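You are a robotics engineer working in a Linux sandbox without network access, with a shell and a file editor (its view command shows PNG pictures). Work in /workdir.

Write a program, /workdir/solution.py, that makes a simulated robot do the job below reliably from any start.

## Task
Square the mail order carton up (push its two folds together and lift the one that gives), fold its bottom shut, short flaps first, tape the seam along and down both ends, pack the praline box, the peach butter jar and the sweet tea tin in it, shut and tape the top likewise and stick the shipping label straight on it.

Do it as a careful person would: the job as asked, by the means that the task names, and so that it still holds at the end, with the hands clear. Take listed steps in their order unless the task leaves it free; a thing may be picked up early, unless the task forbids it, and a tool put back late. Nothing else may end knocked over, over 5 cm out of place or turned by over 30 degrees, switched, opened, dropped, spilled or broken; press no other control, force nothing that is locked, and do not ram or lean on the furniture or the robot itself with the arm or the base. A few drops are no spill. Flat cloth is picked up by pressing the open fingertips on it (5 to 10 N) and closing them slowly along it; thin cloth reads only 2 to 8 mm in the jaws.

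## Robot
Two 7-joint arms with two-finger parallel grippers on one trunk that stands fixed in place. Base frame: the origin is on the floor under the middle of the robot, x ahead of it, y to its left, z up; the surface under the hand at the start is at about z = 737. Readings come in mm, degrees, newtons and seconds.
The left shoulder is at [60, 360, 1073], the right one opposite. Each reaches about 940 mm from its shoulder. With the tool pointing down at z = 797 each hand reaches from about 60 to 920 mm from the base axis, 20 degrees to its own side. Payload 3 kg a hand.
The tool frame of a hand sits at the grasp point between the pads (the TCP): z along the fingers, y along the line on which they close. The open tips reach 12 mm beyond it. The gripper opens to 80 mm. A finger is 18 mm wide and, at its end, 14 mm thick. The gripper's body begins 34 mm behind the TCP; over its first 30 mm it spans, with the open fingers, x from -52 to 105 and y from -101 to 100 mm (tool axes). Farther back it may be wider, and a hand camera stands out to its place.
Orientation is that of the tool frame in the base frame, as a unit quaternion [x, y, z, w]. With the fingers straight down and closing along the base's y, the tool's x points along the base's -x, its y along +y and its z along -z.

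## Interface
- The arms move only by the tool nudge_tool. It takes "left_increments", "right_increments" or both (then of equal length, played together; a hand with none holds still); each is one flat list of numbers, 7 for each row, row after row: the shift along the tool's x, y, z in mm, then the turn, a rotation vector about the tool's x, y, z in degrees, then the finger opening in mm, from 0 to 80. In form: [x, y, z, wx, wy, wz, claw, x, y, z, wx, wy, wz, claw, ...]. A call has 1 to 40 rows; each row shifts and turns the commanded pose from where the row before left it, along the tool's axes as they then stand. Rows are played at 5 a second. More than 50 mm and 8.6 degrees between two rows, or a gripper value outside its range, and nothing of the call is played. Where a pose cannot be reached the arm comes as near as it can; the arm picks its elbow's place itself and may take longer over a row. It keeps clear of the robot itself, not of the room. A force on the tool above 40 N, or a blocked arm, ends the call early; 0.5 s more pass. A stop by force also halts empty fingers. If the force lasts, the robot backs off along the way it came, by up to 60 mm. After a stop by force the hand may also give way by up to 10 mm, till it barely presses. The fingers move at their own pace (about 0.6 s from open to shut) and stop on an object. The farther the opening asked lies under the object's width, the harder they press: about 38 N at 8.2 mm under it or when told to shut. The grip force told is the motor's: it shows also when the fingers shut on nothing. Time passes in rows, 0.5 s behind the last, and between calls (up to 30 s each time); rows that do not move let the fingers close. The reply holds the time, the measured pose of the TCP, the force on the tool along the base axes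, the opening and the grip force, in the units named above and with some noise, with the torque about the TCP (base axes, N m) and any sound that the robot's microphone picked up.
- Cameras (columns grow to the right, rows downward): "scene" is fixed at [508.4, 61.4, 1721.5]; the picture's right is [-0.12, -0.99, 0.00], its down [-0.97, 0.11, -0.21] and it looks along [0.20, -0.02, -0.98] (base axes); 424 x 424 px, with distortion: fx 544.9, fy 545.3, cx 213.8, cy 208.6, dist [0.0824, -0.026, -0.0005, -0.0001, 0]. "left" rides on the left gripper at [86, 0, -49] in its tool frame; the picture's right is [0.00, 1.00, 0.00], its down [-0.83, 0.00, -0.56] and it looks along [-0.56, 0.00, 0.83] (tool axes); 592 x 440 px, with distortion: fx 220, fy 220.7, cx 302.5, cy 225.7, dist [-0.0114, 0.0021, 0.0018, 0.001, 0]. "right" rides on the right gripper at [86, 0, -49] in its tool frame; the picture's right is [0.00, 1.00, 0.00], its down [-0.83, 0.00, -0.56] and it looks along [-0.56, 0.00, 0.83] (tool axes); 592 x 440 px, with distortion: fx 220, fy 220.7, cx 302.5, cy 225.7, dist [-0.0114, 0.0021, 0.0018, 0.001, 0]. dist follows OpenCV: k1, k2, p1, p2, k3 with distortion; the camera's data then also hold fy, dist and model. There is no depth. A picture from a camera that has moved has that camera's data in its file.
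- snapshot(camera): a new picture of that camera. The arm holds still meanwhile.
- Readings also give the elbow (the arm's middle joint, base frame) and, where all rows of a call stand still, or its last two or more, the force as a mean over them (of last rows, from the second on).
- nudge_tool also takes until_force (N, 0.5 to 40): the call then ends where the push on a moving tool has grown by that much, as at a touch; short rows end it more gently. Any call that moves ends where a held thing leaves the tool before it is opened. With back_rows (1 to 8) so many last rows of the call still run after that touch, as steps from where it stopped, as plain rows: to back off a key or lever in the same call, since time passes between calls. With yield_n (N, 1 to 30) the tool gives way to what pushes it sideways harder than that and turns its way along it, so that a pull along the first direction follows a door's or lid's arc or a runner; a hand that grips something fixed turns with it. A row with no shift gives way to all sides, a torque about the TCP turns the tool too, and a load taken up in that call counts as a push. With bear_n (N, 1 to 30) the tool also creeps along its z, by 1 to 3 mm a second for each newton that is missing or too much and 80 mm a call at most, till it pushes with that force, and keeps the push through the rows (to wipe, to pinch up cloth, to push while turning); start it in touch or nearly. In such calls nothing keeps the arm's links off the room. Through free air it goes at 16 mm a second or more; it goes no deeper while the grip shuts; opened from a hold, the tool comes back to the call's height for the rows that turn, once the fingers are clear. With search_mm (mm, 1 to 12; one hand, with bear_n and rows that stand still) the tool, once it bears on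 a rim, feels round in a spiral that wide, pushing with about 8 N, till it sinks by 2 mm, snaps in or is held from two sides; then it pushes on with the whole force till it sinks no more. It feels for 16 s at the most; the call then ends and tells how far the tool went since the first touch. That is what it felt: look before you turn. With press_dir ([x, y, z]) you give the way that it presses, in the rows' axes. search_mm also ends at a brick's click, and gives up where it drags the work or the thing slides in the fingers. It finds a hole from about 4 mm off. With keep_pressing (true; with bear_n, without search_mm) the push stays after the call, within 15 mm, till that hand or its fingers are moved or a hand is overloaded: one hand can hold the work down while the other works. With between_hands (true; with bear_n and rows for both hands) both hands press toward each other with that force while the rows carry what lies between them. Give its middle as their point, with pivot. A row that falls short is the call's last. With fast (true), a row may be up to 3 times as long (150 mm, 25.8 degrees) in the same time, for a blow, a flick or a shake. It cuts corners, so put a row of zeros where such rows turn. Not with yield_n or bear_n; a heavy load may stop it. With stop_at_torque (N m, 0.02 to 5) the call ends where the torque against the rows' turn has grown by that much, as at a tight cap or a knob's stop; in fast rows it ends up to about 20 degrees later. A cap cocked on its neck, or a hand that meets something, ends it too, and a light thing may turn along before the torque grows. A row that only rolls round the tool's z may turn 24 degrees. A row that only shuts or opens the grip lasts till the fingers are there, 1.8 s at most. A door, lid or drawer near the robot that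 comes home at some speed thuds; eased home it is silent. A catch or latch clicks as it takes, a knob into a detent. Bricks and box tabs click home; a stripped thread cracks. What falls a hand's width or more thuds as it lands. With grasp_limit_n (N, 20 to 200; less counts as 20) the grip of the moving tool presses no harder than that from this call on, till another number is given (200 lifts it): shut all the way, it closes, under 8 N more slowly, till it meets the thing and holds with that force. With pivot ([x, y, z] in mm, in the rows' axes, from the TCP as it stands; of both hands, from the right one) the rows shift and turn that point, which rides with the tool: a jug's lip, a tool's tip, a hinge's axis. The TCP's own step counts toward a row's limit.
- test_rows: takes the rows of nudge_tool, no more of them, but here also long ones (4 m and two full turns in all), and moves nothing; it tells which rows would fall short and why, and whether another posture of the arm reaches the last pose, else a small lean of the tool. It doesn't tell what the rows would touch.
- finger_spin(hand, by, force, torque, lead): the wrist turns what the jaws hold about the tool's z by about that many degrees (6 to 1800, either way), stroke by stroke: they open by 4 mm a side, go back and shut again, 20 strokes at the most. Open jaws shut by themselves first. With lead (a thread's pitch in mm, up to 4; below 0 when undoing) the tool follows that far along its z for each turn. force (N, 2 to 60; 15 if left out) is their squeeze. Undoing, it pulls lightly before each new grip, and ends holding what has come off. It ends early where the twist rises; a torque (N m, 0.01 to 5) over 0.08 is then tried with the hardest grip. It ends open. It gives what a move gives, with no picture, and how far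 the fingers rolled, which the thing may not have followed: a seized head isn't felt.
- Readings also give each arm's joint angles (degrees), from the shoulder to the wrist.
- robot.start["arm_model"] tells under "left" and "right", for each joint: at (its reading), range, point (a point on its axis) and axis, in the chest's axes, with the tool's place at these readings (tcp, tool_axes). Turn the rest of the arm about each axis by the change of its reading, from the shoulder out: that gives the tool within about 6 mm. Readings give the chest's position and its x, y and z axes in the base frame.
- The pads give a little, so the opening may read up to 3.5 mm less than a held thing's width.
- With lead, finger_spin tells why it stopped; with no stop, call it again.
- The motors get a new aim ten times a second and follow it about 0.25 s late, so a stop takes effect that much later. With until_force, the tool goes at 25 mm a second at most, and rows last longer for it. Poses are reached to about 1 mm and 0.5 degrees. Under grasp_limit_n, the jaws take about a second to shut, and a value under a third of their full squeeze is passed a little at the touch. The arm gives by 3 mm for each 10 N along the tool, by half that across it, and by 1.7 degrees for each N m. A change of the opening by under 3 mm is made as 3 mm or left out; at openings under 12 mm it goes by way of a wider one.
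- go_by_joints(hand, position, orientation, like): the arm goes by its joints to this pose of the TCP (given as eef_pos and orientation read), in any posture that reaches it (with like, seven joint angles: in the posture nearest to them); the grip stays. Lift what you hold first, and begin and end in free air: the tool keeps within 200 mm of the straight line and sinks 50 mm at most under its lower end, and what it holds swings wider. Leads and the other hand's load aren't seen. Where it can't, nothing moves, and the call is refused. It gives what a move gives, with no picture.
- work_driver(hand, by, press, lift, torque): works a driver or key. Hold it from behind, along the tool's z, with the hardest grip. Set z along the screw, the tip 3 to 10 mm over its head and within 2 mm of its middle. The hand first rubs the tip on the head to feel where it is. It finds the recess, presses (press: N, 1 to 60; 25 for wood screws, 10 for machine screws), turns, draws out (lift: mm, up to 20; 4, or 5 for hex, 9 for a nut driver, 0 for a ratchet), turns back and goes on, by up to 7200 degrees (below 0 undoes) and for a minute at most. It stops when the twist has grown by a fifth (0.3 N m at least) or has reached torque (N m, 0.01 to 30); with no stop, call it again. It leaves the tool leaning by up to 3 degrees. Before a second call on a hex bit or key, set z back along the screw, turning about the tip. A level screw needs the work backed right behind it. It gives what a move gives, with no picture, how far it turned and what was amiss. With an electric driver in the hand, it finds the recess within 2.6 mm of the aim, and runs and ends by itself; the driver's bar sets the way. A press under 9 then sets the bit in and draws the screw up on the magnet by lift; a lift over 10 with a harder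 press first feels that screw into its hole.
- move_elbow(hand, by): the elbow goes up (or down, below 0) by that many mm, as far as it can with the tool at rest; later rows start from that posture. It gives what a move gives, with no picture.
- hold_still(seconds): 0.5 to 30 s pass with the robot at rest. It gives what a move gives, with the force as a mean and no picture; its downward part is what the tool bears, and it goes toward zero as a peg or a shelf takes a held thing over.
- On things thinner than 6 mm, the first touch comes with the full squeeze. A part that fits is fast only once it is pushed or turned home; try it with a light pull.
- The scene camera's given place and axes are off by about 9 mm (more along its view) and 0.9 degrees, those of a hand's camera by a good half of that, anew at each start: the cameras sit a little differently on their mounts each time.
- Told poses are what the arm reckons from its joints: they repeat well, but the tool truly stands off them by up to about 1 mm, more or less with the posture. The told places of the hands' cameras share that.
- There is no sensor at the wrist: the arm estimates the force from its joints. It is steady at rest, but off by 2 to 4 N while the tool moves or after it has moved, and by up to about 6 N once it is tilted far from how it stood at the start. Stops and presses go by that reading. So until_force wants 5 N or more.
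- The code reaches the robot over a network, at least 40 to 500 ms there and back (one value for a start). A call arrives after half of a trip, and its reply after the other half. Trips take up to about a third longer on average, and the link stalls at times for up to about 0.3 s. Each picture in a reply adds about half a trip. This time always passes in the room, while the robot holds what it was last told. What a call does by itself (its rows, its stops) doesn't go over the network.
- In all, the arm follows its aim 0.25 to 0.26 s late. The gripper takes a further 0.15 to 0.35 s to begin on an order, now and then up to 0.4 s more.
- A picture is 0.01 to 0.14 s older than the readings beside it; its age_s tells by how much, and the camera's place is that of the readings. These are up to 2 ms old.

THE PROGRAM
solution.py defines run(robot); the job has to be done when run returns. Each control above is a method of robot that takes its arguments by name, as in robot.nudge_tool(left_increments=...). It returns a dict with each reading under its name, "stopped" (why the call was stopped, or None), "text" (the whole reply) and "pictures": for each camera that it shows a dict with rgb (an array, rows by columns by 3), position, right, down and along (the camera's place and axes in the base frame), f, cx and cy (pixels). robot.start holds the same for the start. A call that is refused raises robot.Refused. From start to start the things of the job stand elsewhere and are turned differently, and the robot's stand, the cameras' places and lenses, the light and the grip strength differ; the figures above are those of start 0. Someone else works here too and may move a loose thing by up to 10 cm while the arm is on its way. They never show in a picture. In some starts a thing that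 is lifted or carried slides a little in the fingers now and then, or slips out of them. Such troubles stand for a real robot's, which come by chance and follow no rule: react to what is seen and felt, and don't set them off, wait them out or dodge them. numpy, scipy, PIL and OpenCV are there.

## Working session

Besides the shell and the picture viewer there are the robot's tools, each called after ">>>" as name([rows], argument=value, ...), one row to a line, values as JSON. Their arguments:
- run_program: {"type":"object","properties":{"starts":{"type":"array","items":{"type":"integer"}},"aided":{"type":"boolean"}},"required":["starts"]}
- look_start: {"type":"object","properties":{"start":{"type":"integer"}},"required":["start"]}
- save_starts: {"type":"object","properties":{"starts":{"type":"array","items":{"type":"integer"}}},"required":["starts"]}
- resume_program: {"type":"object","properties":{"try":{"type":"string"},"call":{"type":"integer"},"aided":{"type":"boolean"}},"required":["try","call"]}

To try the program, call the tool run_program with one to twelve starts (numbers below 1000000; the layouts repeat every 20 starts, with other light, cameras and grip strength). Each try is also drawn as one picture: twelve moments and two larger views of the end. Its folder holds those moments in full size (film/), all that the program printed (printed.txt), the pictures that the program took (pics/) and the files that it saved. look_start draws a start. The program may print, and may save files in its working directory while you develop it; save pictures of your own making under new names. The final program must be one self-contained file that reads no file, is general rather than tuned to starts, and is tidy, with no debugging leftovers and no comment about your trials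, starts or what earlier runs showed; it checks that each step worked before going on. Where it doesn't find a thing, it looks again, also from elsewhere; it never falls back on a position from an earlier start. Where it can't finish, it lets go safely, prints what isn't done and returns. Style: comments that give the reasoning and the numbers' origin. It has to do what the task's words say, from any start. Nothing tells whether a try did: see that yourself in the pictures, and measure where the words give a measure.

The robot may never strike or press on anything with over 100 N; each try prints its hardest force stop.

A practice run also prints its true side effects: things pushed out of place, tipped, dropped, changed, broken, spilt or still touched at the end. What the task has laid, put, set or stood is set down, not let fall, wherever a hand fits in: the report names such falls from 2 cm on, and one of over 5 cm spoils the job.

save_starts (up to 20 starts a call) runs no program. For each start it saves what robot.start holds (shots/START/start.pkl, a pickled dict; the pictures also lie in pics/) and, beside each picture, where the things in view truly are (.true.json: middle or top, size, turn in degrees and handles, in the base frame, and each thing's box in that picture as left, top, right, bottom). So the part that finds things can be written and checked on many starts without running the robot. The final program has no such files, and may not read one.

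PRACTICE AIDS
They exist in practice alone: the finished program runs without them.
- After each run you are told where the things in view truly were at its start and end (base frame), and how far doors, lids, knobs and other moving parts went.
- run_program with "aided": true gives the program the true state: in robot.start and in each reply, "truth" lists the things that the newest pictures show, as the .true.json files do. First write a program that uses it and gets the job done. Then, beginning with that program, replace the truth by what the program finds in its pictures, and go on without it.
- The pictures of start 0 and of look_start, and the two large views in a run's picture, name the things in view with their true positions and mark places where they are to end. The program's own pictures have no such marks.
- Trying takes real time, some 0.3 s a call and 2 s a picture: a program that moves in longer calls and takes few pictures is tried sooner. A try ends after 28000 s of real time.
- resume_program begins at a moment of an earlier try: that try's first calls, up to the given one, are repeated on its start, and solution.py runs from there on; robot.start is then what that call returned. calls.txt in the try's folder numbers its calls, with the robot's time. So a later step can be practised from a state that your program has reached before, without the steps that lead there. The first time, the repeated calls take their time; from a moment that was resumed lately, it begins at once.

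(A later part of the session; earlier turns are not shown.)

```bash
cd /workdir && sed -n 170,222p runs/062_start113/log.txt | cut -c1-260
```

```text
== STAGE 8 tape call 175
#176 hold_shut:1528 nu t366 l[0,0,0]F[-1,-3,0]w63 r[0,0,0]F[1,1,-2]w80 w90 b[87 87 49 49] t[0 ? 1 1] in[674,17,901] y-9 
#177 hold_shut:1529 nu t369 l[0,0,4]F[0,-1,8]w63 r[0,0,0]F[1,1,-2]w80 w90 b[88 88 71 68] t[0 ? 2 0] in[674,17,901] y-9 
#178 hold_shut:1531 nu t371 l[0,-1,4]F[1,-4,7]w52 r[0,0,0]F[1,1,-2]w80 w90 b[89 89 80 78] t[0 ? -1 3] in[674,20,901] y-9 
#179 hold_shut:1532 nu t372 l[0,-2,6]F[0,-1,11]w51 r[0,0,0]F[2,1,-2]w80 w90 b[90 90 90 90] t[0 ? -0 3] in[674,20,901] y-9 
#180 hold_shut:1532 nu t373 l[0,-2,10]F[1,-2,17]w51 r[0,0,0]F[2,1,-2]w80 w90 b[90 90 90 90] t[0 ? 0 2] in[674,19,901] y-9 
#182 see_box:997 nu t374 l[0,-2,10]F[1,-2,17]w51 r[-1,0,1]F[1,0,-2]w80 w90 b[90 90 90 90] t[0 ? 0 2] in[674,19,901] y-9 
#183 see_box:997 ho t376 l[0,-2,10]F[1,-2,17]w51 r[-1,0,1]F[1,0,-2]w80 w90 b[90 90 90 90] t[0 ? 0 2] in[674,19,901] y-9 
  FIT Carton [36, 37] [672.3, 21.4, 734.0] -9.2 s0.30 c90 [91, 84, 89, 89] err[2.2, -2.1] 0.2 w90 b[90 90 90 90] t[0 ? 0 2] in[674, 19, 901] y-9 0.5s
#186 travel:1099 nu t379 l[0,-2,10]F[0,-1,17]w51 r[0,1,0]F[1,0,0]w44 w90 b[90 90 90 90] t[0 ? -0 3] in[674,20,901] y-9 
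#187 take:1112 nu t382 l[0,-2,10]F[0,-2,18]w51 r[0,1,-1]F[1,-1,0]w44 w90 b[90 90 90 90] t[0 ? ? 3] in[674,20,901] y-9 
#188 take:1113 ho t383 l[0,-2,10]F[0,-2,17]w51 r[0,1,-1]F[1,-2,0]w44 w90 b[90 90 90 90] t[0 ? ? 3] in[674,20,901] y-9 
  FIT gun [38] [754.8, -329.8, 734.0] 6.3 s0.82 err[-2.0, -0.9] -0.3 tilt0 1.0s
#190 take:1112 nu t386 l[0,-2,10]F[-1,-1,18]w51 r[1,-1,0]F[-1,-1,0]w44 w90 b[90 90 90 90] t[0 ? ? 3] in[674,20,901] y-9 
#191 take:1113 ho t387 l[0,-2,10]F[0,-2,17]w51 r[1,-1,0]F[-1,-1,0]w44 w90 b[90 90 90 90] t[0 ? ? 3] in[674,20,901] y-9 
  FIT gun [39] [756.0, -329.9, 734.0] 6.4 s0.60 err[-3.1, -0.7] -0.4 tilt0 1.3s
#193 take:1118 nu t390 l[0,-2,10]F[1,-2,17]w51 r[0,0,1]F[0,-1,3]w44 w90 b[90 90 90 90] t[0 ? ? 3] in[674,20,901] y-9 
#194 take:1118 nu t392 l[0,-2,10]F[0,-2,17]w51 r[0,0,1]F[0,0,1]w22 w90 b[90 90 90 90] t[0 ? ? 3] in[674,20,901] y-9 
#195 take_gun:1552 nu t393 l[0,-2,10]F[1,-2,17]w51 r[0,0,0]F[1,-2,-5]w22 w90 b[90 90 90 90] t[0 ? ? 3] in[674,20,901] y-9 
#196 take_gun:1554 nu t402 l[0,-2,10]F[1,-2,17]w51 r[1,2,-2]F[3,-3,-6]w22 w90 b[90 90 90 90] t[0 ? ? 3] in[674,20,901] y-9 
#197 take_gun:1554 nu t403 l[0,-2,10]F[-1,0,16]w51 r[1,2,-1]F[3,-2,-4]w22 w90 b[90 90 90 90] t[0 ? ? 2] in[674,19,901] y-9 
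#198 take_gun:1555 nu t405 l[0,-3,10]F[-1,-1,16]w51 r[1,1,-1]F[2,-2,-5]w22 w90 b[90 90 90 90] t[0 ? ? 2] in[674,19,901] y-9 
#199 take_gun:1556 ho t406 l[0,-3,10]F[-1,-1,16]w51 r[1,1,-1]F[3,-2,-5]w22 w90 b[90 90 90 90] t[0 ? ? 2] in[674,19,901] y-9 
  ROLLER 40 [-1.5, -0.5] s0.56
#201 lay_tape:1598 nu t409 l[0,-3,13]F[2,-2,6]w52 r[1,2,15]F[4,-2,-1]w0 w90 b[89 89 86 85] t[0 ? 1 2] in[674,18,901] y-9 {'stopped': 'stopped in row 11 (right hand): the held thing left the tool; the commanded pose is now the measured one', 'heard': 'thud'}
== TROUBLE Trouble('it has slipped out of the right hand') ['tape:1540', 'lay_tape:1598', 'move:288', 'call:258']
#202 back_off:1024 nu t411 l[0,0,0]F[0,-2,7]w52 r[0,0,0]F[4,-2,-1]w14 w90 b[89 89 86 85] t[0 ? 1 2] in[674,18,901] y-9 
#203 back_off:1024 nu t413 l[0,-1,3]F[0,-2,6]w66 r[0,0,0]F[4,-1,-1]w14 w90 b[89 89 82 80] t[0 ? 2 1] in[674,18,901] y-9 
#204 back_off:1027 nu t414 l[0,0,-4]F[0,-2,2]w66 r[0,0,0]F[4,-2,-1]w14 w90 b[87 87 55 52] t[0 ? 1 1] in[659,23,901] y-10 
#205 back_off:1028 nu t416 l[1,0,-4]F[1,-2,-1]w66 r[0,0,0]F[4,-2,-1]w14 w90 b[87 87 52 52] t[0 ? 1 1] in[659,23,901] y-10 
#207 travel:1099 nu t420 l[1,0,-4]F[0,-2,1]w80 r[0,0,0]F[3,-2,-2]w14 w90 b[87 87 52 52] t[? ? 1 1] in[659,23,901] y-10 
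#209 travel:1099 nu t426 l[1,0,-4]F[1,-1,0]w80 r[0,0,0]F[1,0,-2]w80 w90 b[87 87 52 52] t[0 ? 1 1] in[659,23,901] y-10 
#210 see_box:997 nu t427 l[1,-1,-4]F[1,-2,0]w80 r[0,0,0]F[0,0,0]w80 w90 b[87 87 52 52] t[0 ? 1 1] in[659,23,901] y-10 
#211 see_box:997 ho t428 l[1,0,-4]F[0,-2,0]w80 r[0,0,0]F[0,0,0]w80 w90 b[87 87 52 52] t[0 ? 1 1] in[659,23,901] y-10 
  FIT Carton [41, 42] [659.5, 25.6, 734.0] -12.8 s0.36 c92 [179, 86, 53, 52] err[0.3, -2.7] 2.8 w90 b[87 87 52 52] t[0 -1 1 1] in[659, 23, 901] y-10 0.9s
#214 seek:978 nu t432 l[0,0,0]F[-1,-2,0]w80 r[0,0,0]F[-1,-1,0]w80 w90 b[87 87 52 52] t[0 -1 1 1] in[659,23,901] y-10 
#215 seek:978 ho t433 l[0,0,0]F[-1,-2,0]w80 r[0,0,0]F[0,-1,-1]w80 w90 b[87 87 52 52] t[0 -1 1 1] in[659,23,901] y-10 
#217 seek:978 nu t435 l[0,0,0]F[1,-1,0]w80 r[0,0,0]F[-1,0,-1]w80 w90 b[87 87 52 52] t[0 -1 ? 1] in[659,23,901] y-10 
#218 seek:978 ho t436 l[1,0,0]F[1,-1,0]w80 r[0,0,-1]F[-1,0,-1]w80 w90 b[87 87 52 52] t[0 -1 ? 1] in[659,23,901] y-10 
#220 seek:978 nu t438 l[0,0,0]F[0,-2,1]w80 r[-1,0,0]F[0,0,-1]w80 w90 b[87 87 52 52] t[0 ? ? 1] in[659,23,901] y-10 
#221 seek:978 ho t439 l[0,0,0]F[0,-2,1]w80 r[0,0,0]F[0,0,0]w80 w90 b[87 87 52 52] t[0 ? ? 1] in[659,23,901] y-10 
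  FIT gun [43, 44, 45] [515.2, -171.0, 734.0] 89.4 s0.07  2.5s
#223 seek:978 nu t445 l[1,0,0]F[0,-1,0]w80 r[0,1,0]F[1,-1,-1]w80 w90 b[87 87 52 52] t[0 -1 ? 1] in[659,23,901] y-10 
#224 seek:978 ho t446 l[0,0,0]F[0,-1,0]w80 r[1,1,0]F[0,-1,0]w80 w90 b[87 87 52 52] t[0 -1 ? 1] in[659,23,901] y-10 
#226 seek:978 nu t448 l[0,0,0]F[-1,-1,1]w80 r[0,-1,-1]F[0,0,0]w80 w90 b[87 87 52 52] t[0 -1 1 1] in[659,23,901] y-10 
#227 seek:978 ho t449 l[1,0,0]F[-1,-1,1]w80 r[0,-1,-1]F[0,1,-1]w80 w90 b[87 87 52 52] t[0 -1 1 1] in[659,23,901] y-10 
#229 seek:978 nu t451 l[0,0,0]F[0,-3,-1]w80 r[0,0,0]F[-1,0,0]w80 w90 b[87 87 52 52] t[0 -1 1 1] in[659,23,901] y-10 
#230 seek:978 ho t452 l[0,0,0]F[0,-2,-1]w80 r[0,0,0]F[-1,0,1]w80 w90 b[87 87 52 52] t[0 -1 1 1] in[659,23,901] y-10 
  FIT gun [46, 47, 48] [486.0, -154.2, 734.0] -86.1 s0.06  2.7s
== TROUBLE Trouble('the tape gun cannot be found') ['recover:1042', 'seek:981']
#232 back_off:1024 nu t456 l[0,0,0]F[0,-2,-1]w80 r[0,0,0]F[-1,-1,1]w80 w90 b[87 87 52 52] t[0 -1 ? 1] in[659,23,901] y-10 
#233 back_off:1024 nu t458 l[0,0,0]F[0,-2,-1]w80 r[0,0,0]F[-1,-1,1]w80 w90 b[87 87 52 52] t[0 -1 ? 1] in[659,23,901] y-10 
#235 travel:1099 nu t460 l[0,0,0]F[0,-2,-1]w80 r[0,0,0]F[-1,-1,-1]w80 w90 b[87 87 52 52] t[0 ? ? 1] in[659,23,901] y-10 
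```

View /workdir/runs/062_start113/film.png

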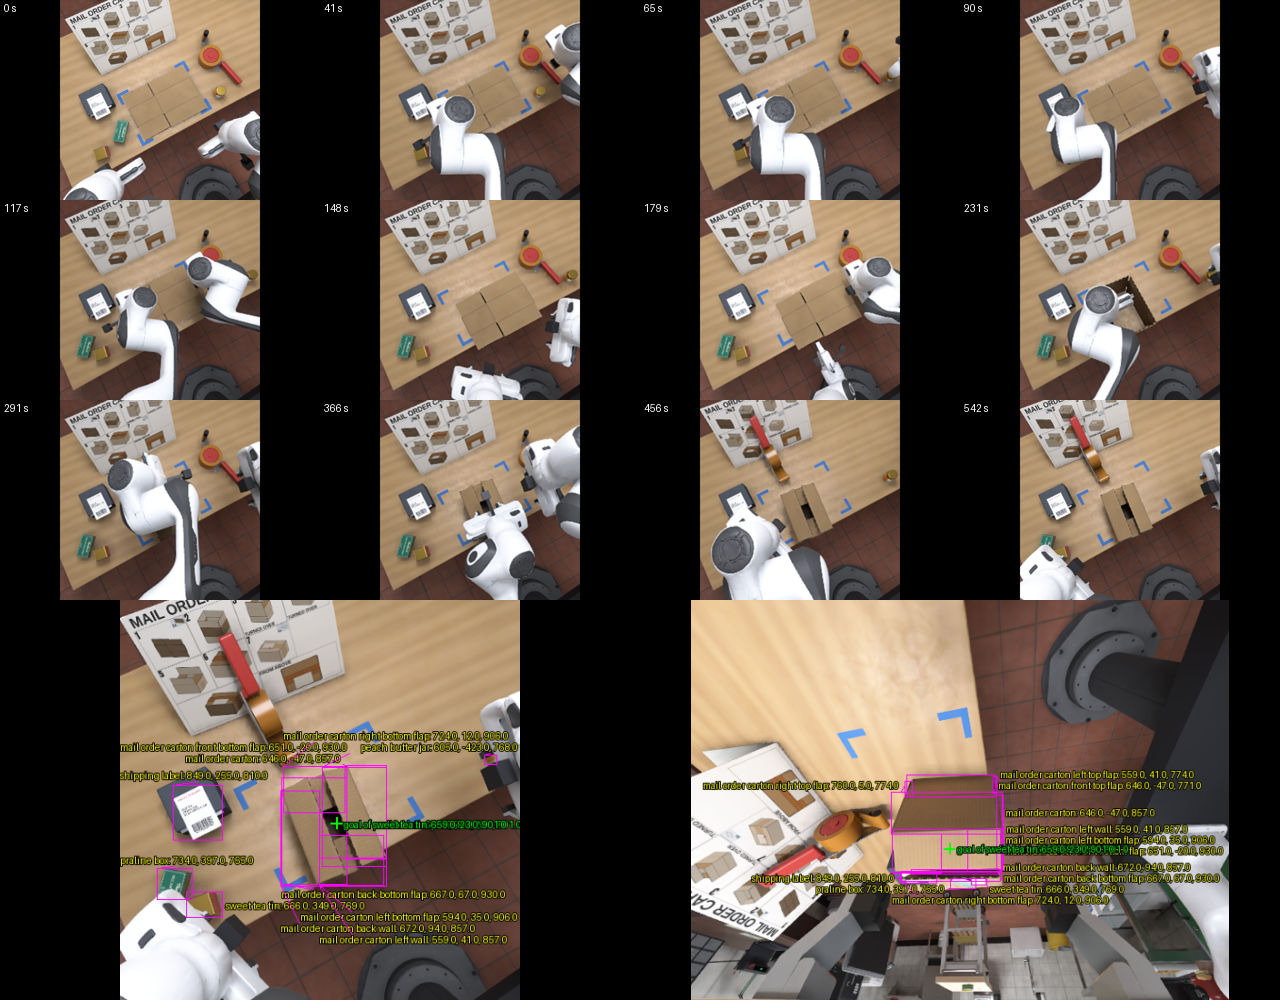

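```bash
cd /workdir && cat prog/10_geometry.py prog/20_arms.py
```

```text
import contextlib
import functools
import itertools
import re
from collections import namedtuple

import cv2
import numpy as np
from scipy.optimize import least_squares, minimize
from scipy.spatial.transform import Rotation

# ======================================================================================
# Geometry (mm, degrees, newtons; base frame unless said otherwise)
# ======================================================================================

LEFT, RIGHT = 1, -1                     # a hand is named by the sign of its side
BOTH = (LEFT, RIGHT)
NAME = {LEFT: "left", RIGHT: "right"}
UP = np.array([0.0, 0.0, 1.0])


class Trouble(Exception):
    """A step did not work out; the text says what is amiss."""


class Unreachable(Trouble):
    """A hand fell short of its pose."""


def cos(degrees):
    return np.cos(np.radians(degrees))


def sin(degrees):
    return np.sin(np.radians(degrees))


def unit(v):
    return np.asarray(v, float) / np.linalg.norm(v, axis=-1, keepdims=True)


def wrap(angle, period=360):
    """The equivalent angle nearest to zero."""
    return (angle + period / 2) % period - period / 2


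def heading(yaw):
    return np.array([cos(yaw), sin(yaw), 0.0])


def turn(axis, degrees):
    return Rotation.from_rotvec(unit(axis) * degrees, degrees=True).as_matrix()


def axes(z, x):
    """The tool orientation with the fingers along z and the camera on the side of x."""
    z = unit(z)
    x = unit(x - z * (x @ z))
    return np.column_stack([x, np.cross(z, x), z])


def steps(start, end, most):
    """Even steps from start to end, both included, none longer than most."""
    return np.linspace(start, end, int(np.ceil(abs(end - start) / most)) + 1)


class Pose(namedtuple("Pose", "p R opening", defaults=[None])):
    """A TCP position and orientation, with the finger opening (None leaves it as it is)."""

    def moved(self, shift):
        return self._replace(p=self.p + shift)

    def raised(self, height):
        return self.moved(height * UP)

    def backed(self, distance):
        return self.moved(-distance * self.R[:, 2])

    def opened(self, opening):
        return self._replace(opening=opening)

    def turn_to(self, other):
        return Rotation.from_matrix(self.R.T @ other.R).as_rotvec(degrees=True)

    def toward(self, other, fraction):
        turned = Rotation.from_rotvec(fraction * self.turn_to(other), degrees=True).as_matrix()
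        return Pose(self.p + fraction * (other.p - self.p), self.R @ turned, self.opening if other.opening is None else other.opening)


class Place:
    """A level frame on the table. Calling it turns local coordinates into a base point."""

    def __init__(self, origin, yaw):
        self.origin, self.yaw = np.array(origin, float), float(yaw)
        self.ex, self.ey = heading(yaw), heading(yaw + 90)
        self.R = np.column_stack([self.ex, self.ey, UP])

    def __call__(self, x, y, z):
        return self.origin + self.R @ [x, y, z]

    def local(self, points):
        return (points - self.origin) @ self.R

    def distance(self, other):
        return np.linalg.norm(other.origin - self.origin)

    def shifted(self, x, y, yaw=0):
        return Place(self(x, y, 0), self.yaw + yaw)

    def toward(self, other, fraction):
        return Place(self.origin + fraction * (other.origin - self.origin), self.yaw + fraction * (other.yaw - self.yaw))

    def pose(self, local):
        return Pose(self(*local.p), self.R @ local.R, local.opening)


class Block(namedtuple("Block", "centre R half")):
    """A cuboid: an obstacle for the hands and for the line of sight."""

    def posed(self, origin, R):
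        return Block(origin + R @ self.centre, R @ self.R, self.half)

    def gap(self, points):
        """The least distance of the points from the block; negative if one is inside."""
        beyond = abs((points - self.centre) @ self.R) - self.half
        return (np.linalg.norm(np.maximum(beyond, 0), axis=-1) + np.minimum(beyond.max(-1), 0)).min(-1)

    def hides(self, points, eye):
        start, ray = (points - self.centre) @ self.R, (eye - points) @ self.R + 1e-9
        a, b = ((s * (self.half - 0.3) - start) / ray for s in BOTH)    # its own edges stay visible
        return np.maximum(np.minimum(a, b).max(-1), 0) < np.maximum(a, b).min(-1)

    def edges(self):
        corners = np.array(list(itertools.product(BOTH, repeat=3)))
        return [self.centre + np.array(pair) * self.half @ self.R.T
                for pair in itertools.combinations(corners, 2) if np.sum(pair[0] != pair[1]) == 1]

    def skin(self):
        """Points on its surface, about 12 mm apart."""
        grid = np.array(list(itertools.product(*(steps(-1, 1, 12 / h) for h in self.half))))
        return self.centre + grid[abs(grid).max(1) == 1] * self.half @ self.R.T


def clearance(points, solids):
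    return min(solid.gap(points) for solid in solids)


def block(xs, ys, zs):
    low, high = np.sort(np.array([xs, ys, zs], float)).T
    return Block((low + high) / 2, np.eye(3), (high - low) / 2)


# ======================================================================================
# The arms
# ======================================================================================

SHOULDER = np.array([60, 360, 1073])    # the left one
TIP = 12                                # the fingertips reach this far beyond the TCP
FINGER_HALF = 8.75                      # half a finger's width at its tip
CAMERA = np.array([86.0, 0.0, -49.0])   # a hand camera's place in its tool frame ...
CAMERA_SLANT = 34.2                     # ... and the angle between its view and the fingers

# Two postures (the left arm's first six joints). Fingers that point forward would line up with
# the forearm under a high elbow, where the wrist locks; they need the elbow out at the side.
ELBOW_UP = (0, 20, 0, 100, 0, 60)
ELBOW_OUT = (-45, 80, 88, 120, -78, 80)

# The hand's body in the tool frame: palm, its wider back, wrist, plug, camera and its bracket.
HAND_BODY = np.vstack([part.skin() for part in (
    block((-21, 21), (-101, 101), (-34, -55)), block((-31, 31), (-101, 101), (-55, -110)),
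    block((-48, 48), (-48, 48), (-110, -200)), block((-52, -28), (-18, 18), (-48, -88)),
    block((72, 108), (-20, 20), (-44, -80)), block((28, 72), (-15, 15), (-60, -100)))])


@functools.cache
def finger_points(opening):
    """Points in the two fingers, which thicken from their tips to the palm, in the tool frame."""
    return np.array([(x * (FINGER_HALF + back / 26), side * (opening / 2 + y * (14 + 0.26 * back)), TIP - back)
                     for back in range(47) for side in BOTH for x in steps(-1, 1, 0.5) for y in steps(0, 1, 0.25)])


def hand_points(pose):
    return pose.p + np.vstack([HAND_BODY, finger_points(pose.opening)]) @ pose.R.T


def reach_left(hand, pose):
    """How far the arm is from being stretched. By the arm model the wrist's centre lies 210 mm
    behind the TCP and 88 mm off the tool's axis, and 719 mm from the shoulder at most."""
    arm, z = pose.backed(210).p - SHOULDER * [1, hand, 1], pose.R[:, 2]
    return 719 - np.linalg.norm(arm - 88 * unit(arm - z * (arm @ z)))


def wrist_roll(hand, pose):
    """About how far the last joint is from the middle of its range (163 degrees either way),
    where the camera points outward and back."""
    arm = pose.backed(210).p - SHOULDER * [1, hand, 1]
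    return wrap(hand * np.degrees(np.arctan2(pose.R[1, 0], pose.R[0, 0]) - np.arctan2(arm[1], arm[0])) - 125)


def rolling_over(hand, start, end):
    """A path on which the wrist rolls within its range, even if the other way round is shorter."""
    middle = start.toward(end, 0.5)
    astray = (wrist_roll(hand, start) + wrist_roll(hand, end)) / 2 - wrist_roll(hand, middle)
    return [start, middle._replace(R=turn(UP, hand * astray) @ middle.R), end]


def tip_at(point, R, opening=0, edge=0):
    """The pose that brings the fingertips to a point: their middle (edge 0), their edge on the
    camera's side (1) or their other edge (-1)."""
    return Pose(point - R @ [edge * FINGER_HALF, 0, TIP], R, opening)


def leaning(place, hand, lean, pitch=0, camera=1):
    """Fingers down, the wrist leaning to the hand's own side (lean) and toward the robot
    (pitch); the camera is on the outer side (1) or on the inner one (-1)."""
    side = hand * place.ey
    return turn(place.ey, -pitch) @ axes(-UP * cos(lean) - side * sin(lean), camera * side)


def viewpoint(hand, target, azimuth, slant, distance):
    """The pose from which the hand's camera looks at the target. The azimuth of the camera runs
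    from straight ahead (0) over the hand's own side to the robot (180); slant is off vertical."""
    out, tilt = heading(hand * azimuth), slant - CAMERA_SLANT
    R = axes(-UP * cos(tilt) - out * sin(tilt), out)
    return Pose(target + distance * (UP * cos(slant) + out * sin(slant)) - R @ CAMERA, R, 80)


class Arms:
    """Moves the hands through absolute poses, and keeps the newest readings."""

    def __init__(self, robot):
        self.robot, self.reply = robot, robot.start
        self.aim = {hand: self.pose(hand).opened(80) for hand in BOTH}     # the commanded poses
        self.mounts = {hand: np.zeros(6) for hand in BOTH}
        self.held = {}                  # the width of what each hand holds
        self.heard = ""

    def read(self, hand, reading):
        return np.array(self.reply[f"{NAME[hand]}_{reading}"], float)

    def pose(self, hand):
        return Pose(self.read(hand, "eef_pos"), Rotation.from_quat(self.read(hand, "orientation")).as_matrix(),
                    float(self.read(hand, "grip_width")))

    def lag(self, hand):
        """How far a hand is pushed off its aim: about 1 mm for 1.8 N, and far steadier than the
        force reading."""
        return self.pose(hand).p - self.aim[hand].p

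    def call(self, control, **arguments):
        self.reply = getattr(self.robot, control)(**arguments)
        self.heard += str(self.reply.get("heard") or "")
        for hand, width in list(self.held.items()):
            lost = f"({NAME[hand]} hand): the held thing left" in str(self.reply["stopped"])
            if lost or self.pose(hand).opening < width / 3 - 0.5:
                del self.held[hand]
                self.resync()
                raise Trouble(f"it has slipped out of the {NAME[hand]} hand")

    def resync(self, hands=BOTH):
        """Count further moves from where the hands really are."""
        self.aim = self.aim | {hand: self.pose(hand).opened(self.aim[hand].opening) for hand in hands}

    def waypoints(self, paths, step, spin):
        """Cut the hands' paths into rows of at most step mm and spin degrees, played in step."""
        paths = {hand: [path] if isinstance(path, Pose) else path for hand, path in paths.items()}
        ways = {hand: [self.aim[hand]] for hand in paths}
        for i in range(max(map(len, paths.values()))):
            legs = {hand: (ways[hand][-1], path[min(i, len(path) - 1)]) for hand, path in paths.items()}
            n = int(max(max(np.linalg.norm(b.p - a.p) / step, np.linalg.norm(a.turn_to(b)) / spin) for a, b in legs.values()) - 1e-6) + 1
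            for hand, (a, b) in legs.items():
                ways[hand] += [a.toward(b, (k + 1) / n) for k in range(n)]
        return {hand: way[1:] for hand, way in ways.items()}

    def rows(self, ways):
        return {f"{NAME[hand]}_increments": [float(v) for a, b in itertools.pairwise([self.aim[hand]] + way)
                                             for v in (*((b.p - a.p) @ a.R), *a.turn_to(b), b.opening)]
                for hand, way in ways.items()}

    def move(self, paths, step=25, spin=8, **options):
        """Lead each hand through its pose or list of poses, by at most step mm and spin degrees
        a row (0.2 s). With until_force, tell whether something was touched."""
        ways, self.heard = self.waypoints(paths, step, spin), ""
        while left_over := max(map(len, ways.values())):
            played = min(left_over, 40)
            rows = self.rows({hand: way[:played] for hand, way in ways.items()})
            aim = self.aim = self.aim | {hand: way[played - 1] for hand, way in ways.items()}
            self.call("nudge_tool", **rows, **options)
            if stopped := self.reply["stopped"]:
                self.resync()                   # a stop drops the commands of both hands
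                if "left the tool" not in stopped:
                    if "until_force" in options:
                        return True
                    raise Trouble(stopped)
                # Shut fingers that come off a flap count as having lost it; the move goes on.
                played = max(0, int(re.search(r"\d+", stopped)[0]) - 2)
                ways = {hand: [aim[hand]] * left_over for hand in BOTH} | ways
            for hand in ways:
                if any(key.startswith(f"{NAME[hand]} hand out of reach") for key in self.reply):
                    self.resync([hand])
                    raise Unreachable(f"the {NAME[hand]} hand cannot get there")
            ways = {hand: way[played:] for hand, way in ways.items()}
        return False

    def reaches(self, hand, path):
        answer = self.robot.test_rows(**self.rows(self.waypoints({hand: path}, 1000, 90)))
        return not any("fall short" in key for key in answer)

    def grip(self, hand, force, least, most):
        """Shut the fingers; tells whether they stop on something of the expected width."""
        self.move({hand: [self.aim[hand].opened(0)] * 3}, grasp_limit_n=force)
        if least < self.pose(hand).opening < most:
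            self.held[hand] = self.pose(hand).opening
        return hand in self.held

    def release(self, hand, opening):
        self.held.pop(hand, None)
        self.move({hand: [self.aim[hand].opened(opening)] * 3})

    def press(self, hand, touching, depth):
        """Bear down on what lies about at this pose, so that the arm gives by depth."""
        self.move({hand: touching.raised(-depth / 2)}, 3)
        self.move({hand: self.aim[hand].raised(self.lag(hand)[2] - depth)}, 3)

    def wait(self, seconds):
        self.call("hold_still", seconds=seconds)

    def settle(self, hands):
        """Let free hands come to rest, so that pictures are sharp and aims are true."""
        self.wait(0.5)
        self.resync(hands)

    def go_by_joints(self, hand, pose, posture):
        like = np.r_[np.multiply(posture, 3 * [hand, 1]), self.read(hand, "joint angles")[6]]
        self.call("go_by_joints", hand=NAME[hand], position=pose.p.tolist(), like=like.tolist(),
                  orientation=Rotation.from_matrix(pose.R).as_quat().tolist())
        self.resync([hand])

    def set_posture(self, hand, posture):
        """The elbow wanders off over many moves until joints meet their limits. Bring it back
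        to this posture, if that can be done; the hand has to be in free air."""
        joints = hand * self.read(hand, "joint angles")
        if abs(joints[2] - posture[2]) > 25 or abs(joints[4] - posture[4]) > 110:
            with contextlib.suppress(self.robot.Refused):
                self.go_by_joints(hand, self.aim[hand], posture)

    def picture(self, hand):
        picture = self.robot.snapshot(camera=NAME[hand])["pictures"][NAME[hand]]
        return View(picture, hand, self.pose(hand), self.mounts[hand])

    def look(self, paths):
        """Bring free hands to their viewpoints and take a picture with each."""
        if any(paths.values()):
            self.move(paths, 36, 8.4)
            for hand in paths:
                self.set_posture(hand, ELBOW_UP)
        self.settle(paths)
        return [self.picture(hand) for hand in paths]
```

```bash
cd /workdir && sed -n 1,420p prog/40_job.py
```

```text
# ======================================================================================
# The job
# ======================================================================================

TABLE_HEIGHT = 737                      # as told; the survey measures it
TABLE_CELLS = np.arange(0, 1500, 4.0), np.arange(-1500, 1500, 4.0)
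ROLLER = np.array([142.3, -50.8, 29.0])     # the gun's roller, in the middle of the tape

# The gun is held at the front end of its handle, near its centre of mass, or it would droop.
GUN_GRIP = Pose(np.array([-33.0, -17.0, 23.0]), axes(-UP * cos(15) + heading(0) * sin(15), heading(180)), 44)


def gun_at(place, x, z, dip):
    """The right hand's pose with the roller's axle at (x, z) over the place's x axis. The gun
    stands upright; its nose points away from the robot, dipped by that angle."""
    nose = place.ex * cos(dip) - UP * sin(dip)
    R = np.column_stack([nose, np.cross(-place.ey, nose), -place.ey])
    return Pose(place(x, 0, z) - R @ (ROLLER - GUN_GRIP.p), R @ GUN_GRIP.R)


class Job:
    def __init__(self, robot):
        self.arms = Arms(robot)
        self.move = self.arms.move
        self.praline, self.jar, self.tin = self.goods = praline_box(), butter_jar(), tea_tin()
        self.gun, self.label = tape_gun(), label_on_feeder()
        self.on_table = [self.label, self.gun, *self.goods]
        self.table_z = TABLE_HEIGHT
        self.bare = None                # over TABLE_CELLS: where the survey saw bare table
        self.flat = self.edge = self.spot = self.tube = self.box = None
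        self.gun_home = None
        self.taken_from = {}            # for each hand, the pose at which it took what it carries

    # ---------------------------------------------------------------------------------
    # Looking
    # ---------------------------------------------------------------------------------

    def survey(self):
        """Look at the table from five sides, calibrate the cameras and find everything."""
        for shift in (0, 100, -100):
            views = []
            for azimuth, slant, distance in ((180, 25, 430), (205, 52, 340), (140, 35, 300), (45, 38, 290), (90, 15, 320)):
                views += self.arms.look({hand: viewpoint(hand, np.array([665, hand * 240 - 60 + shift, TABLE_HEIGHT + 20]),
                                                         azimuth, slant, distance) for hand in BOTH})
            mounts = calibrate(views, TABLE_HEIGHT)
            if mounts is None:
                continue
            self.arms.mounts = mounts
            self.table_z = np.mean([thing.shape.find(views, TABLE_HEIGHT + 3, free_height=True)[0].origin[2]
                                    for thing in (self.label, self.gun)])
            self.flat, flat_support = FLAT_CARTON.find(views, self.table_z)
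            self.edge, edge_support = TABLE_EDGE.find(views, self.table_z)
            if all([self.spot_thing(thing, views) for thing in self.on_table]) and flat_support > 0.25 and edge_support > 0.4:
                cells = table_grid(*TABLE_CELLS, self.table_z)
                self.bare = sum(view.sample(view.tint(wood), cells) for view in views) > 1.5
                return
        raise Trouble("not everything could be found on the table")

    def spot_thing(self, thing, views, near=None):
        place, support = thing.shape.find(views, self.table_z, near)
        if support > thing.least_support:
            if thing.place is not None and thing in self.goods:     # keep the same one of its like sides ahead
                period = {self.praline: 180, self.tin: 90, self.jar: 1e-3}[thing]
                place = Place(place.origin, thing.place.yaw + wrap(place.yaw - thing.place.yaw, period))
            thing.place = place
        return support > thing.least_support

    def seek(self, thing):
        """Find a thing that is no longer where it was, from further and further away."""
        hand = LEFT if thing.place.origin[1] > self.spot.origin[1] else RIGHT
        target = np.minimum(thing.place.origin, [700, np.inf, np.inf])
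        for distance in (400, 500):
            views = [view for azimuth in (170, 130, 90) for view in self.arms.look({hand: viewpoint(hand, target, azimuth, 30, distance)})]
            if self.spot_thing(thing, views):
                return
        raise Trouble(f"the {thing.name} cannot be found")

    def watching(self, hand, azimuth=105):
        """The pose from which a hand looks at the carton; it is clear of every flap."""
        place, height = (self.box, self.box.hinge - 30) if self.box else (self.spot, 100)
        return viewpoint(hand, place(0, 0, height), azimuth, 42, 360)

    def parked(self, hand):
        return self.watching(hand).moved(hand * 90 * self.spot.ey - 50 * self.spot.ex)

    def see_box(self, expected=None, holder=None, leeway=28):
        """Measure the carton's place and its flaps' angles, which should lie within the leeway
        of those expected. A hand that holds the carton looks from where it is."""
        guess = self.box if expected is None else Carton(self.box, self.box.hinge, expected, self.box.corner)
        views = [self.arms.picture(holder)] if holder else []
        for azimuth, reach, swing, enough in ((105, 20, leeway, 0.28), (130, 48, 90, 0.28), (80, 120, leeway, 0.23)):
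            views += self.arms.look({hand: self.watching(hand, azimuth) for hand in BOTH if hand != holder})
            box, support = guess.fitted(views, reach, swing)
            if support > enough:
                self.box = box
                return box
        raise Trouble("the carton cannot be made out")

    def see_tube(self, hands=BOTH):
        """Measure the lying carton's place and how far it is open."""
        views = []
        for azimuth in (135, 100):
            views += self.arms.look({hand: viewpoint(hand, self.tube(-40, -20, 50), azimuth, 48, 380) for hand in hands})
            tube, support = self.tube.fitted(views)
            if support > 0.2:
                self.tube = tube
                return tube
        raise Trouble("the carton cannot be made out")

    def back_off(self):
        """Put back what is carried, let go of the rest and draw both hands out of the way."""
        for hand in (RIGHT, LEFT):
            self.arms.resync()
            if hand in self.arms.held and hand in self.taken_from:
                origin = self.taken_from[hand]
                self.travel(hand, origin, 16)
                self.put_down(hand, origin)
            self.taken_from.pop(hand, None)
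            self.arms.release(hand, min(80, self.arms.pose(hand).opening + 14))
            if self.arms.aim[hand].p[2] < self.table_z + 280:
                with contextlib.suppress(Unreachable):
                    self.move({hand: self.arms.aim[hand].backed(38)}, 10)       # out from between the flaps
                self.move({hand: self.over(self.arms.aim[hand])}, 16)
        for hand in BOTH if self.spot else ():
            self.travel(hand, self.parked(hand), 25)

    def recover(self):
        """After a mishap, free the hands and see anew where the things are."""
        self.back_off()
        if self.box:
            self.see_box(leeway=90)
        elif self.tube:
            self.see_tube()
        elif self.spot:
            self.survey()
        if self.gun_home:
            self.seek(self.gun)
        if self.spot:
            self.check_room()

    # ---------------------------------------------------------------------------------
    # Picking things up
    # ---------------------------------------------------------------------------------

    def obstacles(self, but, for_packing=False):
        """The blocks that the hands must miss: now, or once the carton stands ready for packing."""
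        solids = [solid for thing in self.on_table if thing is not but for solid in thing.solids()]
        carton = Carton(self.box or self.spot, UPRIGHT, SPREAD) if for_packing else self.box or self.tube
        if carton:
            points = carton.local(carton.figure().points)
            solids.append(block(*zip(points.min(0), points.max(0))).posed(carton.origin, carton.R))
        return solids

    def grasps(self, good, for_packing):
        """Grasps in a good's own frame. For packing it is held by its very top, since the palm
        is wider than the carton and stays above the rim. The low praline box only gets down to
        the floor when it is held off-centre and hangs at a slant."""
        height = good.size[2]
        if good is self.praline:
            styles = [(-25, 0, 25)] + ([] if for_packing else [(x, d, p) for x in (0, -20, 20, -35, 35) for d in (8, -5) for p in (0, 20, -20)])
        else:
            styles = [(0, 4, 0)] if for_packing else [(0, d, p) for d in (8, 0) for p in (0, 14, -14, 28, -28, 42, -42)]
        for yaw in range(0, 360, {self.praline: 180, self.tin: 90, self.jar: 30}[good]):
            x = heading(yaw)
            for offset, depth, pitch in styles:
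                yield Pose(offset * x + (height - depth) * UP, axes(-UP * cos(pitch) + x * sin(pitch), x), 62)

    @staticmethod
    def ease(hand, pose, solids):
        """The least margin of a pose: clear of the solids, within reach and the wrist's range."""
        margin = min(reach_left(hand, pose), 163 - abs(wrist_roll(hand, pose))) / 2
        return min(margin, clearance(hand_points(pose), solids)) if margin > 0 else margin

    def good_grasps(self, good, place, for_packing, margin=1.5):
        """The feasible (hand, grasp) pairs for a good at this place; easy, deep and upright ones first."""
        solids = self.obstacles(good, for_packing)
        rated = [(min(ease, 12) - 4 * grasp.R[2, 2] - 0.3 * grasp.p[2] - 0.05 * np.linalg.norm(grasp.p[:2]), hand, grasp)
                 for hand in BOTH if hand * self.spot.local(place.origin)[1] > -160 for grasp in self.grasps(good, for_packing)
                 if (ease := self.ease(hand, place.pose(grasp), solids)) > margin]
        return [(hand, grasp) for _, hand, grasp in sorted(rated, key=lambda r: -r[0])]

    def over(self, pose):
        """The pose at travelling height, above the carton's flaps."""
        return pose.raised(max(0, self.table_z + (300 if self.box else 220) - pose.p[2]))

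    def travel(self, hand, pose, step=36):
        """Bring a hand over a pose; if its wrist would lock on the way, by the joints and higher up."""
        way = rolling_over(hand, self.over(self.arms.aim[hand]), self.over(pose))
        if not self.arms.reaches(hand, way):
            with contextlib.suppress(Unreachable):
                self.move({hand: way[0].raised(100)}, step)
            self.arms.go_by_joints(hand, way[-1].raised(100), ELBOW_UP)
            way = way[-1]
        self.move({hand: way}, step, 6 if hand in self.arms.held else 8)

    def can_fetch(self, hand, pose, onward):
        return self.arms.reaches(hand, rolling_over(hand, self.over(self.arms.aim[hand]), self.over(pose)) + [pose, *onward])

    def take(self, thing, choose, width, squeeze):
        """Grip a thing; choose() gives the hand and the grasp for it where it now is. Someone may
        move it while the hand is on its way, so it is looked at twice on the way down."""
        for _ in range(6):
            hand, grasp = choose()
            pose = thing.place.pose(grasp)
            self.travel(hand, pose)
            for height in (120, 35):
                self.move({hand: pose.raised(height)}, 20)
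                found = self.spot_thing(thing, self.arms.look({hand: []}), thing.place)
                planned, pose = pose, thing.place.pose(grasp)
                if not found or np.linalg.norm(pose.p - planned.p) > 8:
                    break
            else:
                if not self.move({hand: [pose.raised(30), pose]}, 5, until_force=10) and self.arms.grip(hand, squeeze, width - 6, width + 6):
                    self.taken_from[hand] = pose.opened(0)
                    return hand, grasp
                self.arms.release(hand, grasp.opening)
            self.move({hand: self.over(planned)}, 25)
            if not self.spot_thing(thing, self.arms.look({hand: []}), thing.place):
                self.seek(thing)
        raise Trouble(f"the {thing.name} cannot be gripped")

    def put_down(self, hand, pose, leeway=np.inf):
        """Lower what the hand holds until it stands, and let go. That should be at this pose,
        but it may have slid down in the fingers, so the last 30 mm go by feel."""
        if self.arms.aim[hand].p[2] > pose.p[2] + 30:
            self.move({hand: pose.raised(30).opened(0)}, 15)
        self.move({hand: pose.raised(-1).opened(0)}, 4, until_force=10)
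        if self.arms.pose(hand).p[2] > pose.p[2] + leeway:
            raise Trouble("something is in the way")
        self.arms.release(hand, self.arms.held[hand] + 14)
        del self.taken_from[hand]
        self.move({hand: self.arms.aim[hand].raised(40)}, 10)

    # ---------------------------------------------------------------------------------
    # Making room
    # ---------------------------------------------------------------------------------

    def make_room(self):
        """Choose where the carton is worked on, and set aside the goods that are in the way.

        The spot is at the table's edge, where both arms reach its far end. The hands need
        165 mm to its left before they are above the feeder, and 250 mm to its right."""
        fixed = np.vstack([solid.skin() for thing in (self.label, self.gun) for solid in thing.solids()])
        room = [block((-200, x), ys, (-500, 500)) for x, ys in ((200, (-110, 110)), (115, (-290, 208)), (-10, (-370, 232)))]

        def drawback(spot):
            y = spot.origin[1]
            margins = (clearance(spot.local(fixed), room), reach_left(RIGHT, gun_at(spot, 130, 200, 86)) - 22, 2 * (spot.yaw + 6 - 0.07 * y))
            return abs(y - 0.4 * self.flat.origin[1]) + 3 * abs(spot.yaw - self.edge.yaw) - 5 * np.minimum(margins, 0).sum()

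        self.spot = min((self.edge.shifted(105, y, yaw) for y in steps(-600, 600, 5) for yaw in range(0, -15, -2)), key=drawback)
        self.clear_spot()

    def check_room(self):
        """See whether any goods have been moved, and if so into the hands' way."""
        goods = [good for good in self.goods if good in self.on_table]
        if not goods:
            return
        views = self.arms.look({hand: viewpoint(hand, self.spot(0, hand * 290, 30), 150, 22, 380) for hand in BOTH})
        for good in goods:
            if not self.spot_thing(good, views, good.place):
                self.seek(good)
            if self.box and self.box.hinge == UPRIGHT and self.box.contains(good.place):
                self.on_table.remove(good)
        self.clear_spot(-4)

    def clear_spot(self, margin=0):
        swept = [(self.spot, (-140, 200), (-130, 135), 0),      # the carton while it is turned
                 (self.spot, (-145, 100), (-292, 212), 48),     # the palms beside it
                 (self.spot, (-66, -18), (-372, 234), 48),      # the cameras
                 (self.gun.place, (-85, 10), (-128, 94), 0)]    # the palm over the gun
        if not self.box:
            swept.append((self.spot, (-140, 115), (-280, 135), 0))      # the carton while it is squared
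        for fraction in () if self.tube else steps(0, 1, 0.34):         # the flat carton and the hands on it
            place = self.flat.toward(self.spot.shifted(-17, -70), fraction)
            swept += [(place, (-122, 122), (-172, 172), 0), (place, (-55, 5), (-200, 200), 0), (place, (-130, 80), (-200, 200), 48)]
        zones = [block(xs, ys, (lowest or -100, 500)).posed(place.origin, place.R) for place, xs, ys, lowest in swept]
        for good in (self.tin, self.jar, self.praline):
            if good in self.on_table and not (self.out_of_the_way(good, good.place, zones, margin)
                                              and self.good_grasps(good, good.place, True, 5 + margin / 2)):
                self.set_aside(good, zones)

    @staticmethod
    def out_of_the_way(good, place, solids, margin):
        return clearance(good.solids(place)[0].skin(), solids) > margin

    def free_places(self, good, zones):
        """Places on bare table from which a good can be packed later, the nearest first."""
        others = self.obstacles(good)
        length, width, _ = good.size / 2 + 12
        places = [Place(self.spot(x, y, 0), good.place.yaw + spun)
                  for x in steps(-65, 160, 15) for y in steps(-600, 600, 15)
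                  for spun in (0, 30, -30, 60, -60)]
        for place in sorted(places, key=lambda p: np.linalg.norm(p.origin - good.place.origin) + abs(p.yaw - good.place.yaw)):
            if any(solid.gap(place.origin[None]) < 25 for solid in zones + others):
                continue
            foot = place.origin + patch(-length, length, -width, width, 0) @ place.R.T
            shown = self.bare[TABLE_CELLS[1].searchsorted(foot[:, 1]), TABLE_CELLS[0].searchsorted(foot[:, 0])]
            under_it = abs(good.place.local(foot))[:, :2] < good.size[:2] / 2 + 15
            if (np.mean(shown | under_it.all(1)) > 0.97 and self.edge.local(foot)[:, 0].min() > 0
                    and self.out_of_the_way(good, place, zones, 5) and self.out_of_the_way(good, place, others, 22)
                    and self.good_grasps(good, place, True, 12)):
                yield place

    def set_aside(self, good, zones):
        goal, solids = None, self.obstacles(good)

        def choose():
            nonlocal goal
            grasps = self.good_grasps(good, good.place, False)
            for goal in self.free_places(good, zones):
                for hand, grasp in grasps:
                    start, end = good.place.pose(grasp), goal.pose(grasp)
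                    if self.ease(hand, end, solids) > 2 and self.can_fetch(hand, start, [end]):
                        return hand, grasp
            raise Trouble(f"there is no room for the {good.name}")

        hand, grasp = self.take(good, choose, 47, 20)
        start, end = good.place.pose(grasp).opened(0), goal.pose(grasp).opened(0)
        way = [Place(good.place.origin + f * (goal.origin - good.place.origin) + 15 * UP, good.place.yaw + f * (goal.yaw - good.place.yaw))
               for f in steps(0.1, 1, 0.1)]
        free = all(clearance(np.vstack([good.solids(place)[0].skin(), hand_points(place.pose(grasp))]), solids) > 4 for place in way)
        lift = 20 if free else 95
        self.move({hand: [start.raised(lift), end.raised(lift), end.raised(12)]}, 20, 5)
        self.put_down(hand, end)
        good.place = goal
        self.move({hand: end.raised(120).opened(62)})
        if not self.spot_thing(good, self.arms.look({hand: []}), goal):
            self.seek(good)
        self.travel(hand, self.parked(hand))

    # ---------------------------------------------------------------------------------
    # Squaring the carton up
    # ---------------------------------------------------------------------------------

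    @staticmethod
    def at_folds(poses, lean=5):
        """Paths for both hands that hold the tube by its folds, from (place, angle, squeeze)."""
        left, right = [], []
        for place, angle, squeeze in poses:
            left.append(tip_at(place(-25, 100 - squeeze, 3.5), leaning(place, LEFT, lean), 24, -1))
            right.append(tip_at(place(-25, squeeze - 100 - 140 * cos(angle), 3 + 140 * sin(angle)),
                                leaning(place, RIGHT, np.interp(angle, [20, 52], [lean, -10])), 24, -1))
        return {LEFT: left, RIGHT: right}

    def open_carton(self):
        """Draw the flat carton to the table's edge, so that its lower flap sticks out 32 mm and can
        be pinched later. Then push the two folds together and lift the right one, which swings up
        about the end of the long wall that lies on the table.

        Fingers that lean over the carton keep it flat, and the hands clear of its neighbours;
        fingers that lean away from it open it."""
        place, goal = self.flat.shifted(0, 70), self.spot.shifted(-17, 0)
        apart = {hand: path[0] for hand, path in self.at_folds([(place, 2, -10)], -20).items()}
        flat, above = self.flat, {hand: pose.raised(140) for hand, pose in apart.items()}
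        if flat.distance(FLAT_CARTON.find(self.arms.look(above), self.table_z, flat)[0]) > 8:
            self.survey()               # two views can take the table's edge for the carton's
            if flat.distance(self.flat) > 8:
                raise Trouble("the flat carton has been moved")
            self.move(above)
        self.move({hand: pose.raised(12) for hand, pose in apart.items()}, 16)
        self.arms.settle(BOTH)
        self.move(apart, 5)
        if max(self.arms.lag(hand)[2] for hand in BOTH) > 5:
            raise Trouble("the fingers do not get down beside the flat carton")
        self.move(self.at_folds([(place, 2, 5)], -20), 4)
        self.move(self.at_folds([(place.toward(goal, f), 2, 5) for f in steps(0, 1, 0.1)], -20), 8)
        self.move(self.at_folds([(goal, 2, -4)], -20), 4)
        self.move(self.at_folds([(goal, 2, -4)]), spin=5)
        self.move(self.at_folds([(goal, 2, 12)]), 3)
        # The arms give about 1 mm for 1.8 N: the squeeze goes from 22 N to 6 N as the tube opens.
        self.move(self.at_folds([(goal, a, np.interp(a, [15, 27, 39, 50], [12, 9, 6, 4])) for a in np.r_[steps(2, 16, 1.2), steps(18, 52, 2.6)]]))
        self.move(self.at_folds([(goal, a, (a - 28) / 6) for a in steps(52, 28, 3.4)]))
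        self.move(self.at_folds([(goal, 28, -12)]), 3)
        self.move({hand: self.arms.aim[hand].moved(hand * 10 * goal.ey + 160 * UP) for hand in BOTH})
        self.tube = Tube(goal, 24)
        if self.see_tube().angle < 14:
            self.tube = None
            raise Trouble("the carton did not open")

    def square_carton(self):
        """Hold the lower flap and push the right wall up. Creases spring back by about 45 degrees,
        so the wall is taken well past upright and held there."""
        self.check_room()
        tube = self.see_tube()
        pinch = Pose(tube(-106, 0, 2), axes(tube.ex, -tube.ey), 26)
        below = leaning(tube, RIGHT, 0)

        def at_wall(angle, away=0):
            if angle < 90:      # under the fold
                return tip_at(tube(0, -103 - away - 140 * cos(angle), 140 * sin(angle) - 14 - away), below, 24, -1)
            return tip_at(tube(0, -100 - 125 * cos(angle) - 3.5 * sin(angle), 3.5 + 125 * sin(angle) - 3.5 * cos(angle)), below, 24, -1)

        start = at_wall(tube.angle, 11)
        self.arms.set_posture(LEFT, ELBOW_OUT)
        self.move({LEFT: [Pose(tube(-190, 100, 150), axes(tube.ex - UP + 0.2 * tube.ey, UP), 26), pinch.backed(38)],
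                   RIGHT: [start.raised(200), start.raised(60)]})
        self.move({LEFT: pinch, RIGHT: start}, 10)
        if not self.arms.grip(LEFT, 30, 1.5, 6):
            raise Trouble("the carton's lower flap is not in the fingers")
        angle, furthest = tube.angle - 4, 134
        for _ in range(5):
            self.move({RIGHT: [at_wall(a) for a in steps(angle, furthest, 3.5)]})
            self.arms.wait(8)
            angle = 68
            self.move({RIGHT: [at_wall(a) for a in steps(furthest, angle, 7)] + [at_wall(angle).raised(120)]})
            self.tube = Tube(tube, 86)
            if self.see_tube([RIGHT]).angle > 86.5:
                return
            furthest = min(furthest + 1 + 0.8 * (90 - self.tube.angle), 152)
            self.move({RIGHT: [at_wall(angle).raised(120)]})
        raise Trouble("the carton does not stay square")

    def stand_carton_up(self):
        """Take the tube by its upper flap, let it swing under the hand and stand it on the spot,
        bottom up, the seam pointing away from the robot."""
        tube, spot = self.tube, self.spot
        self.arms.release(LEFT, 30)
```

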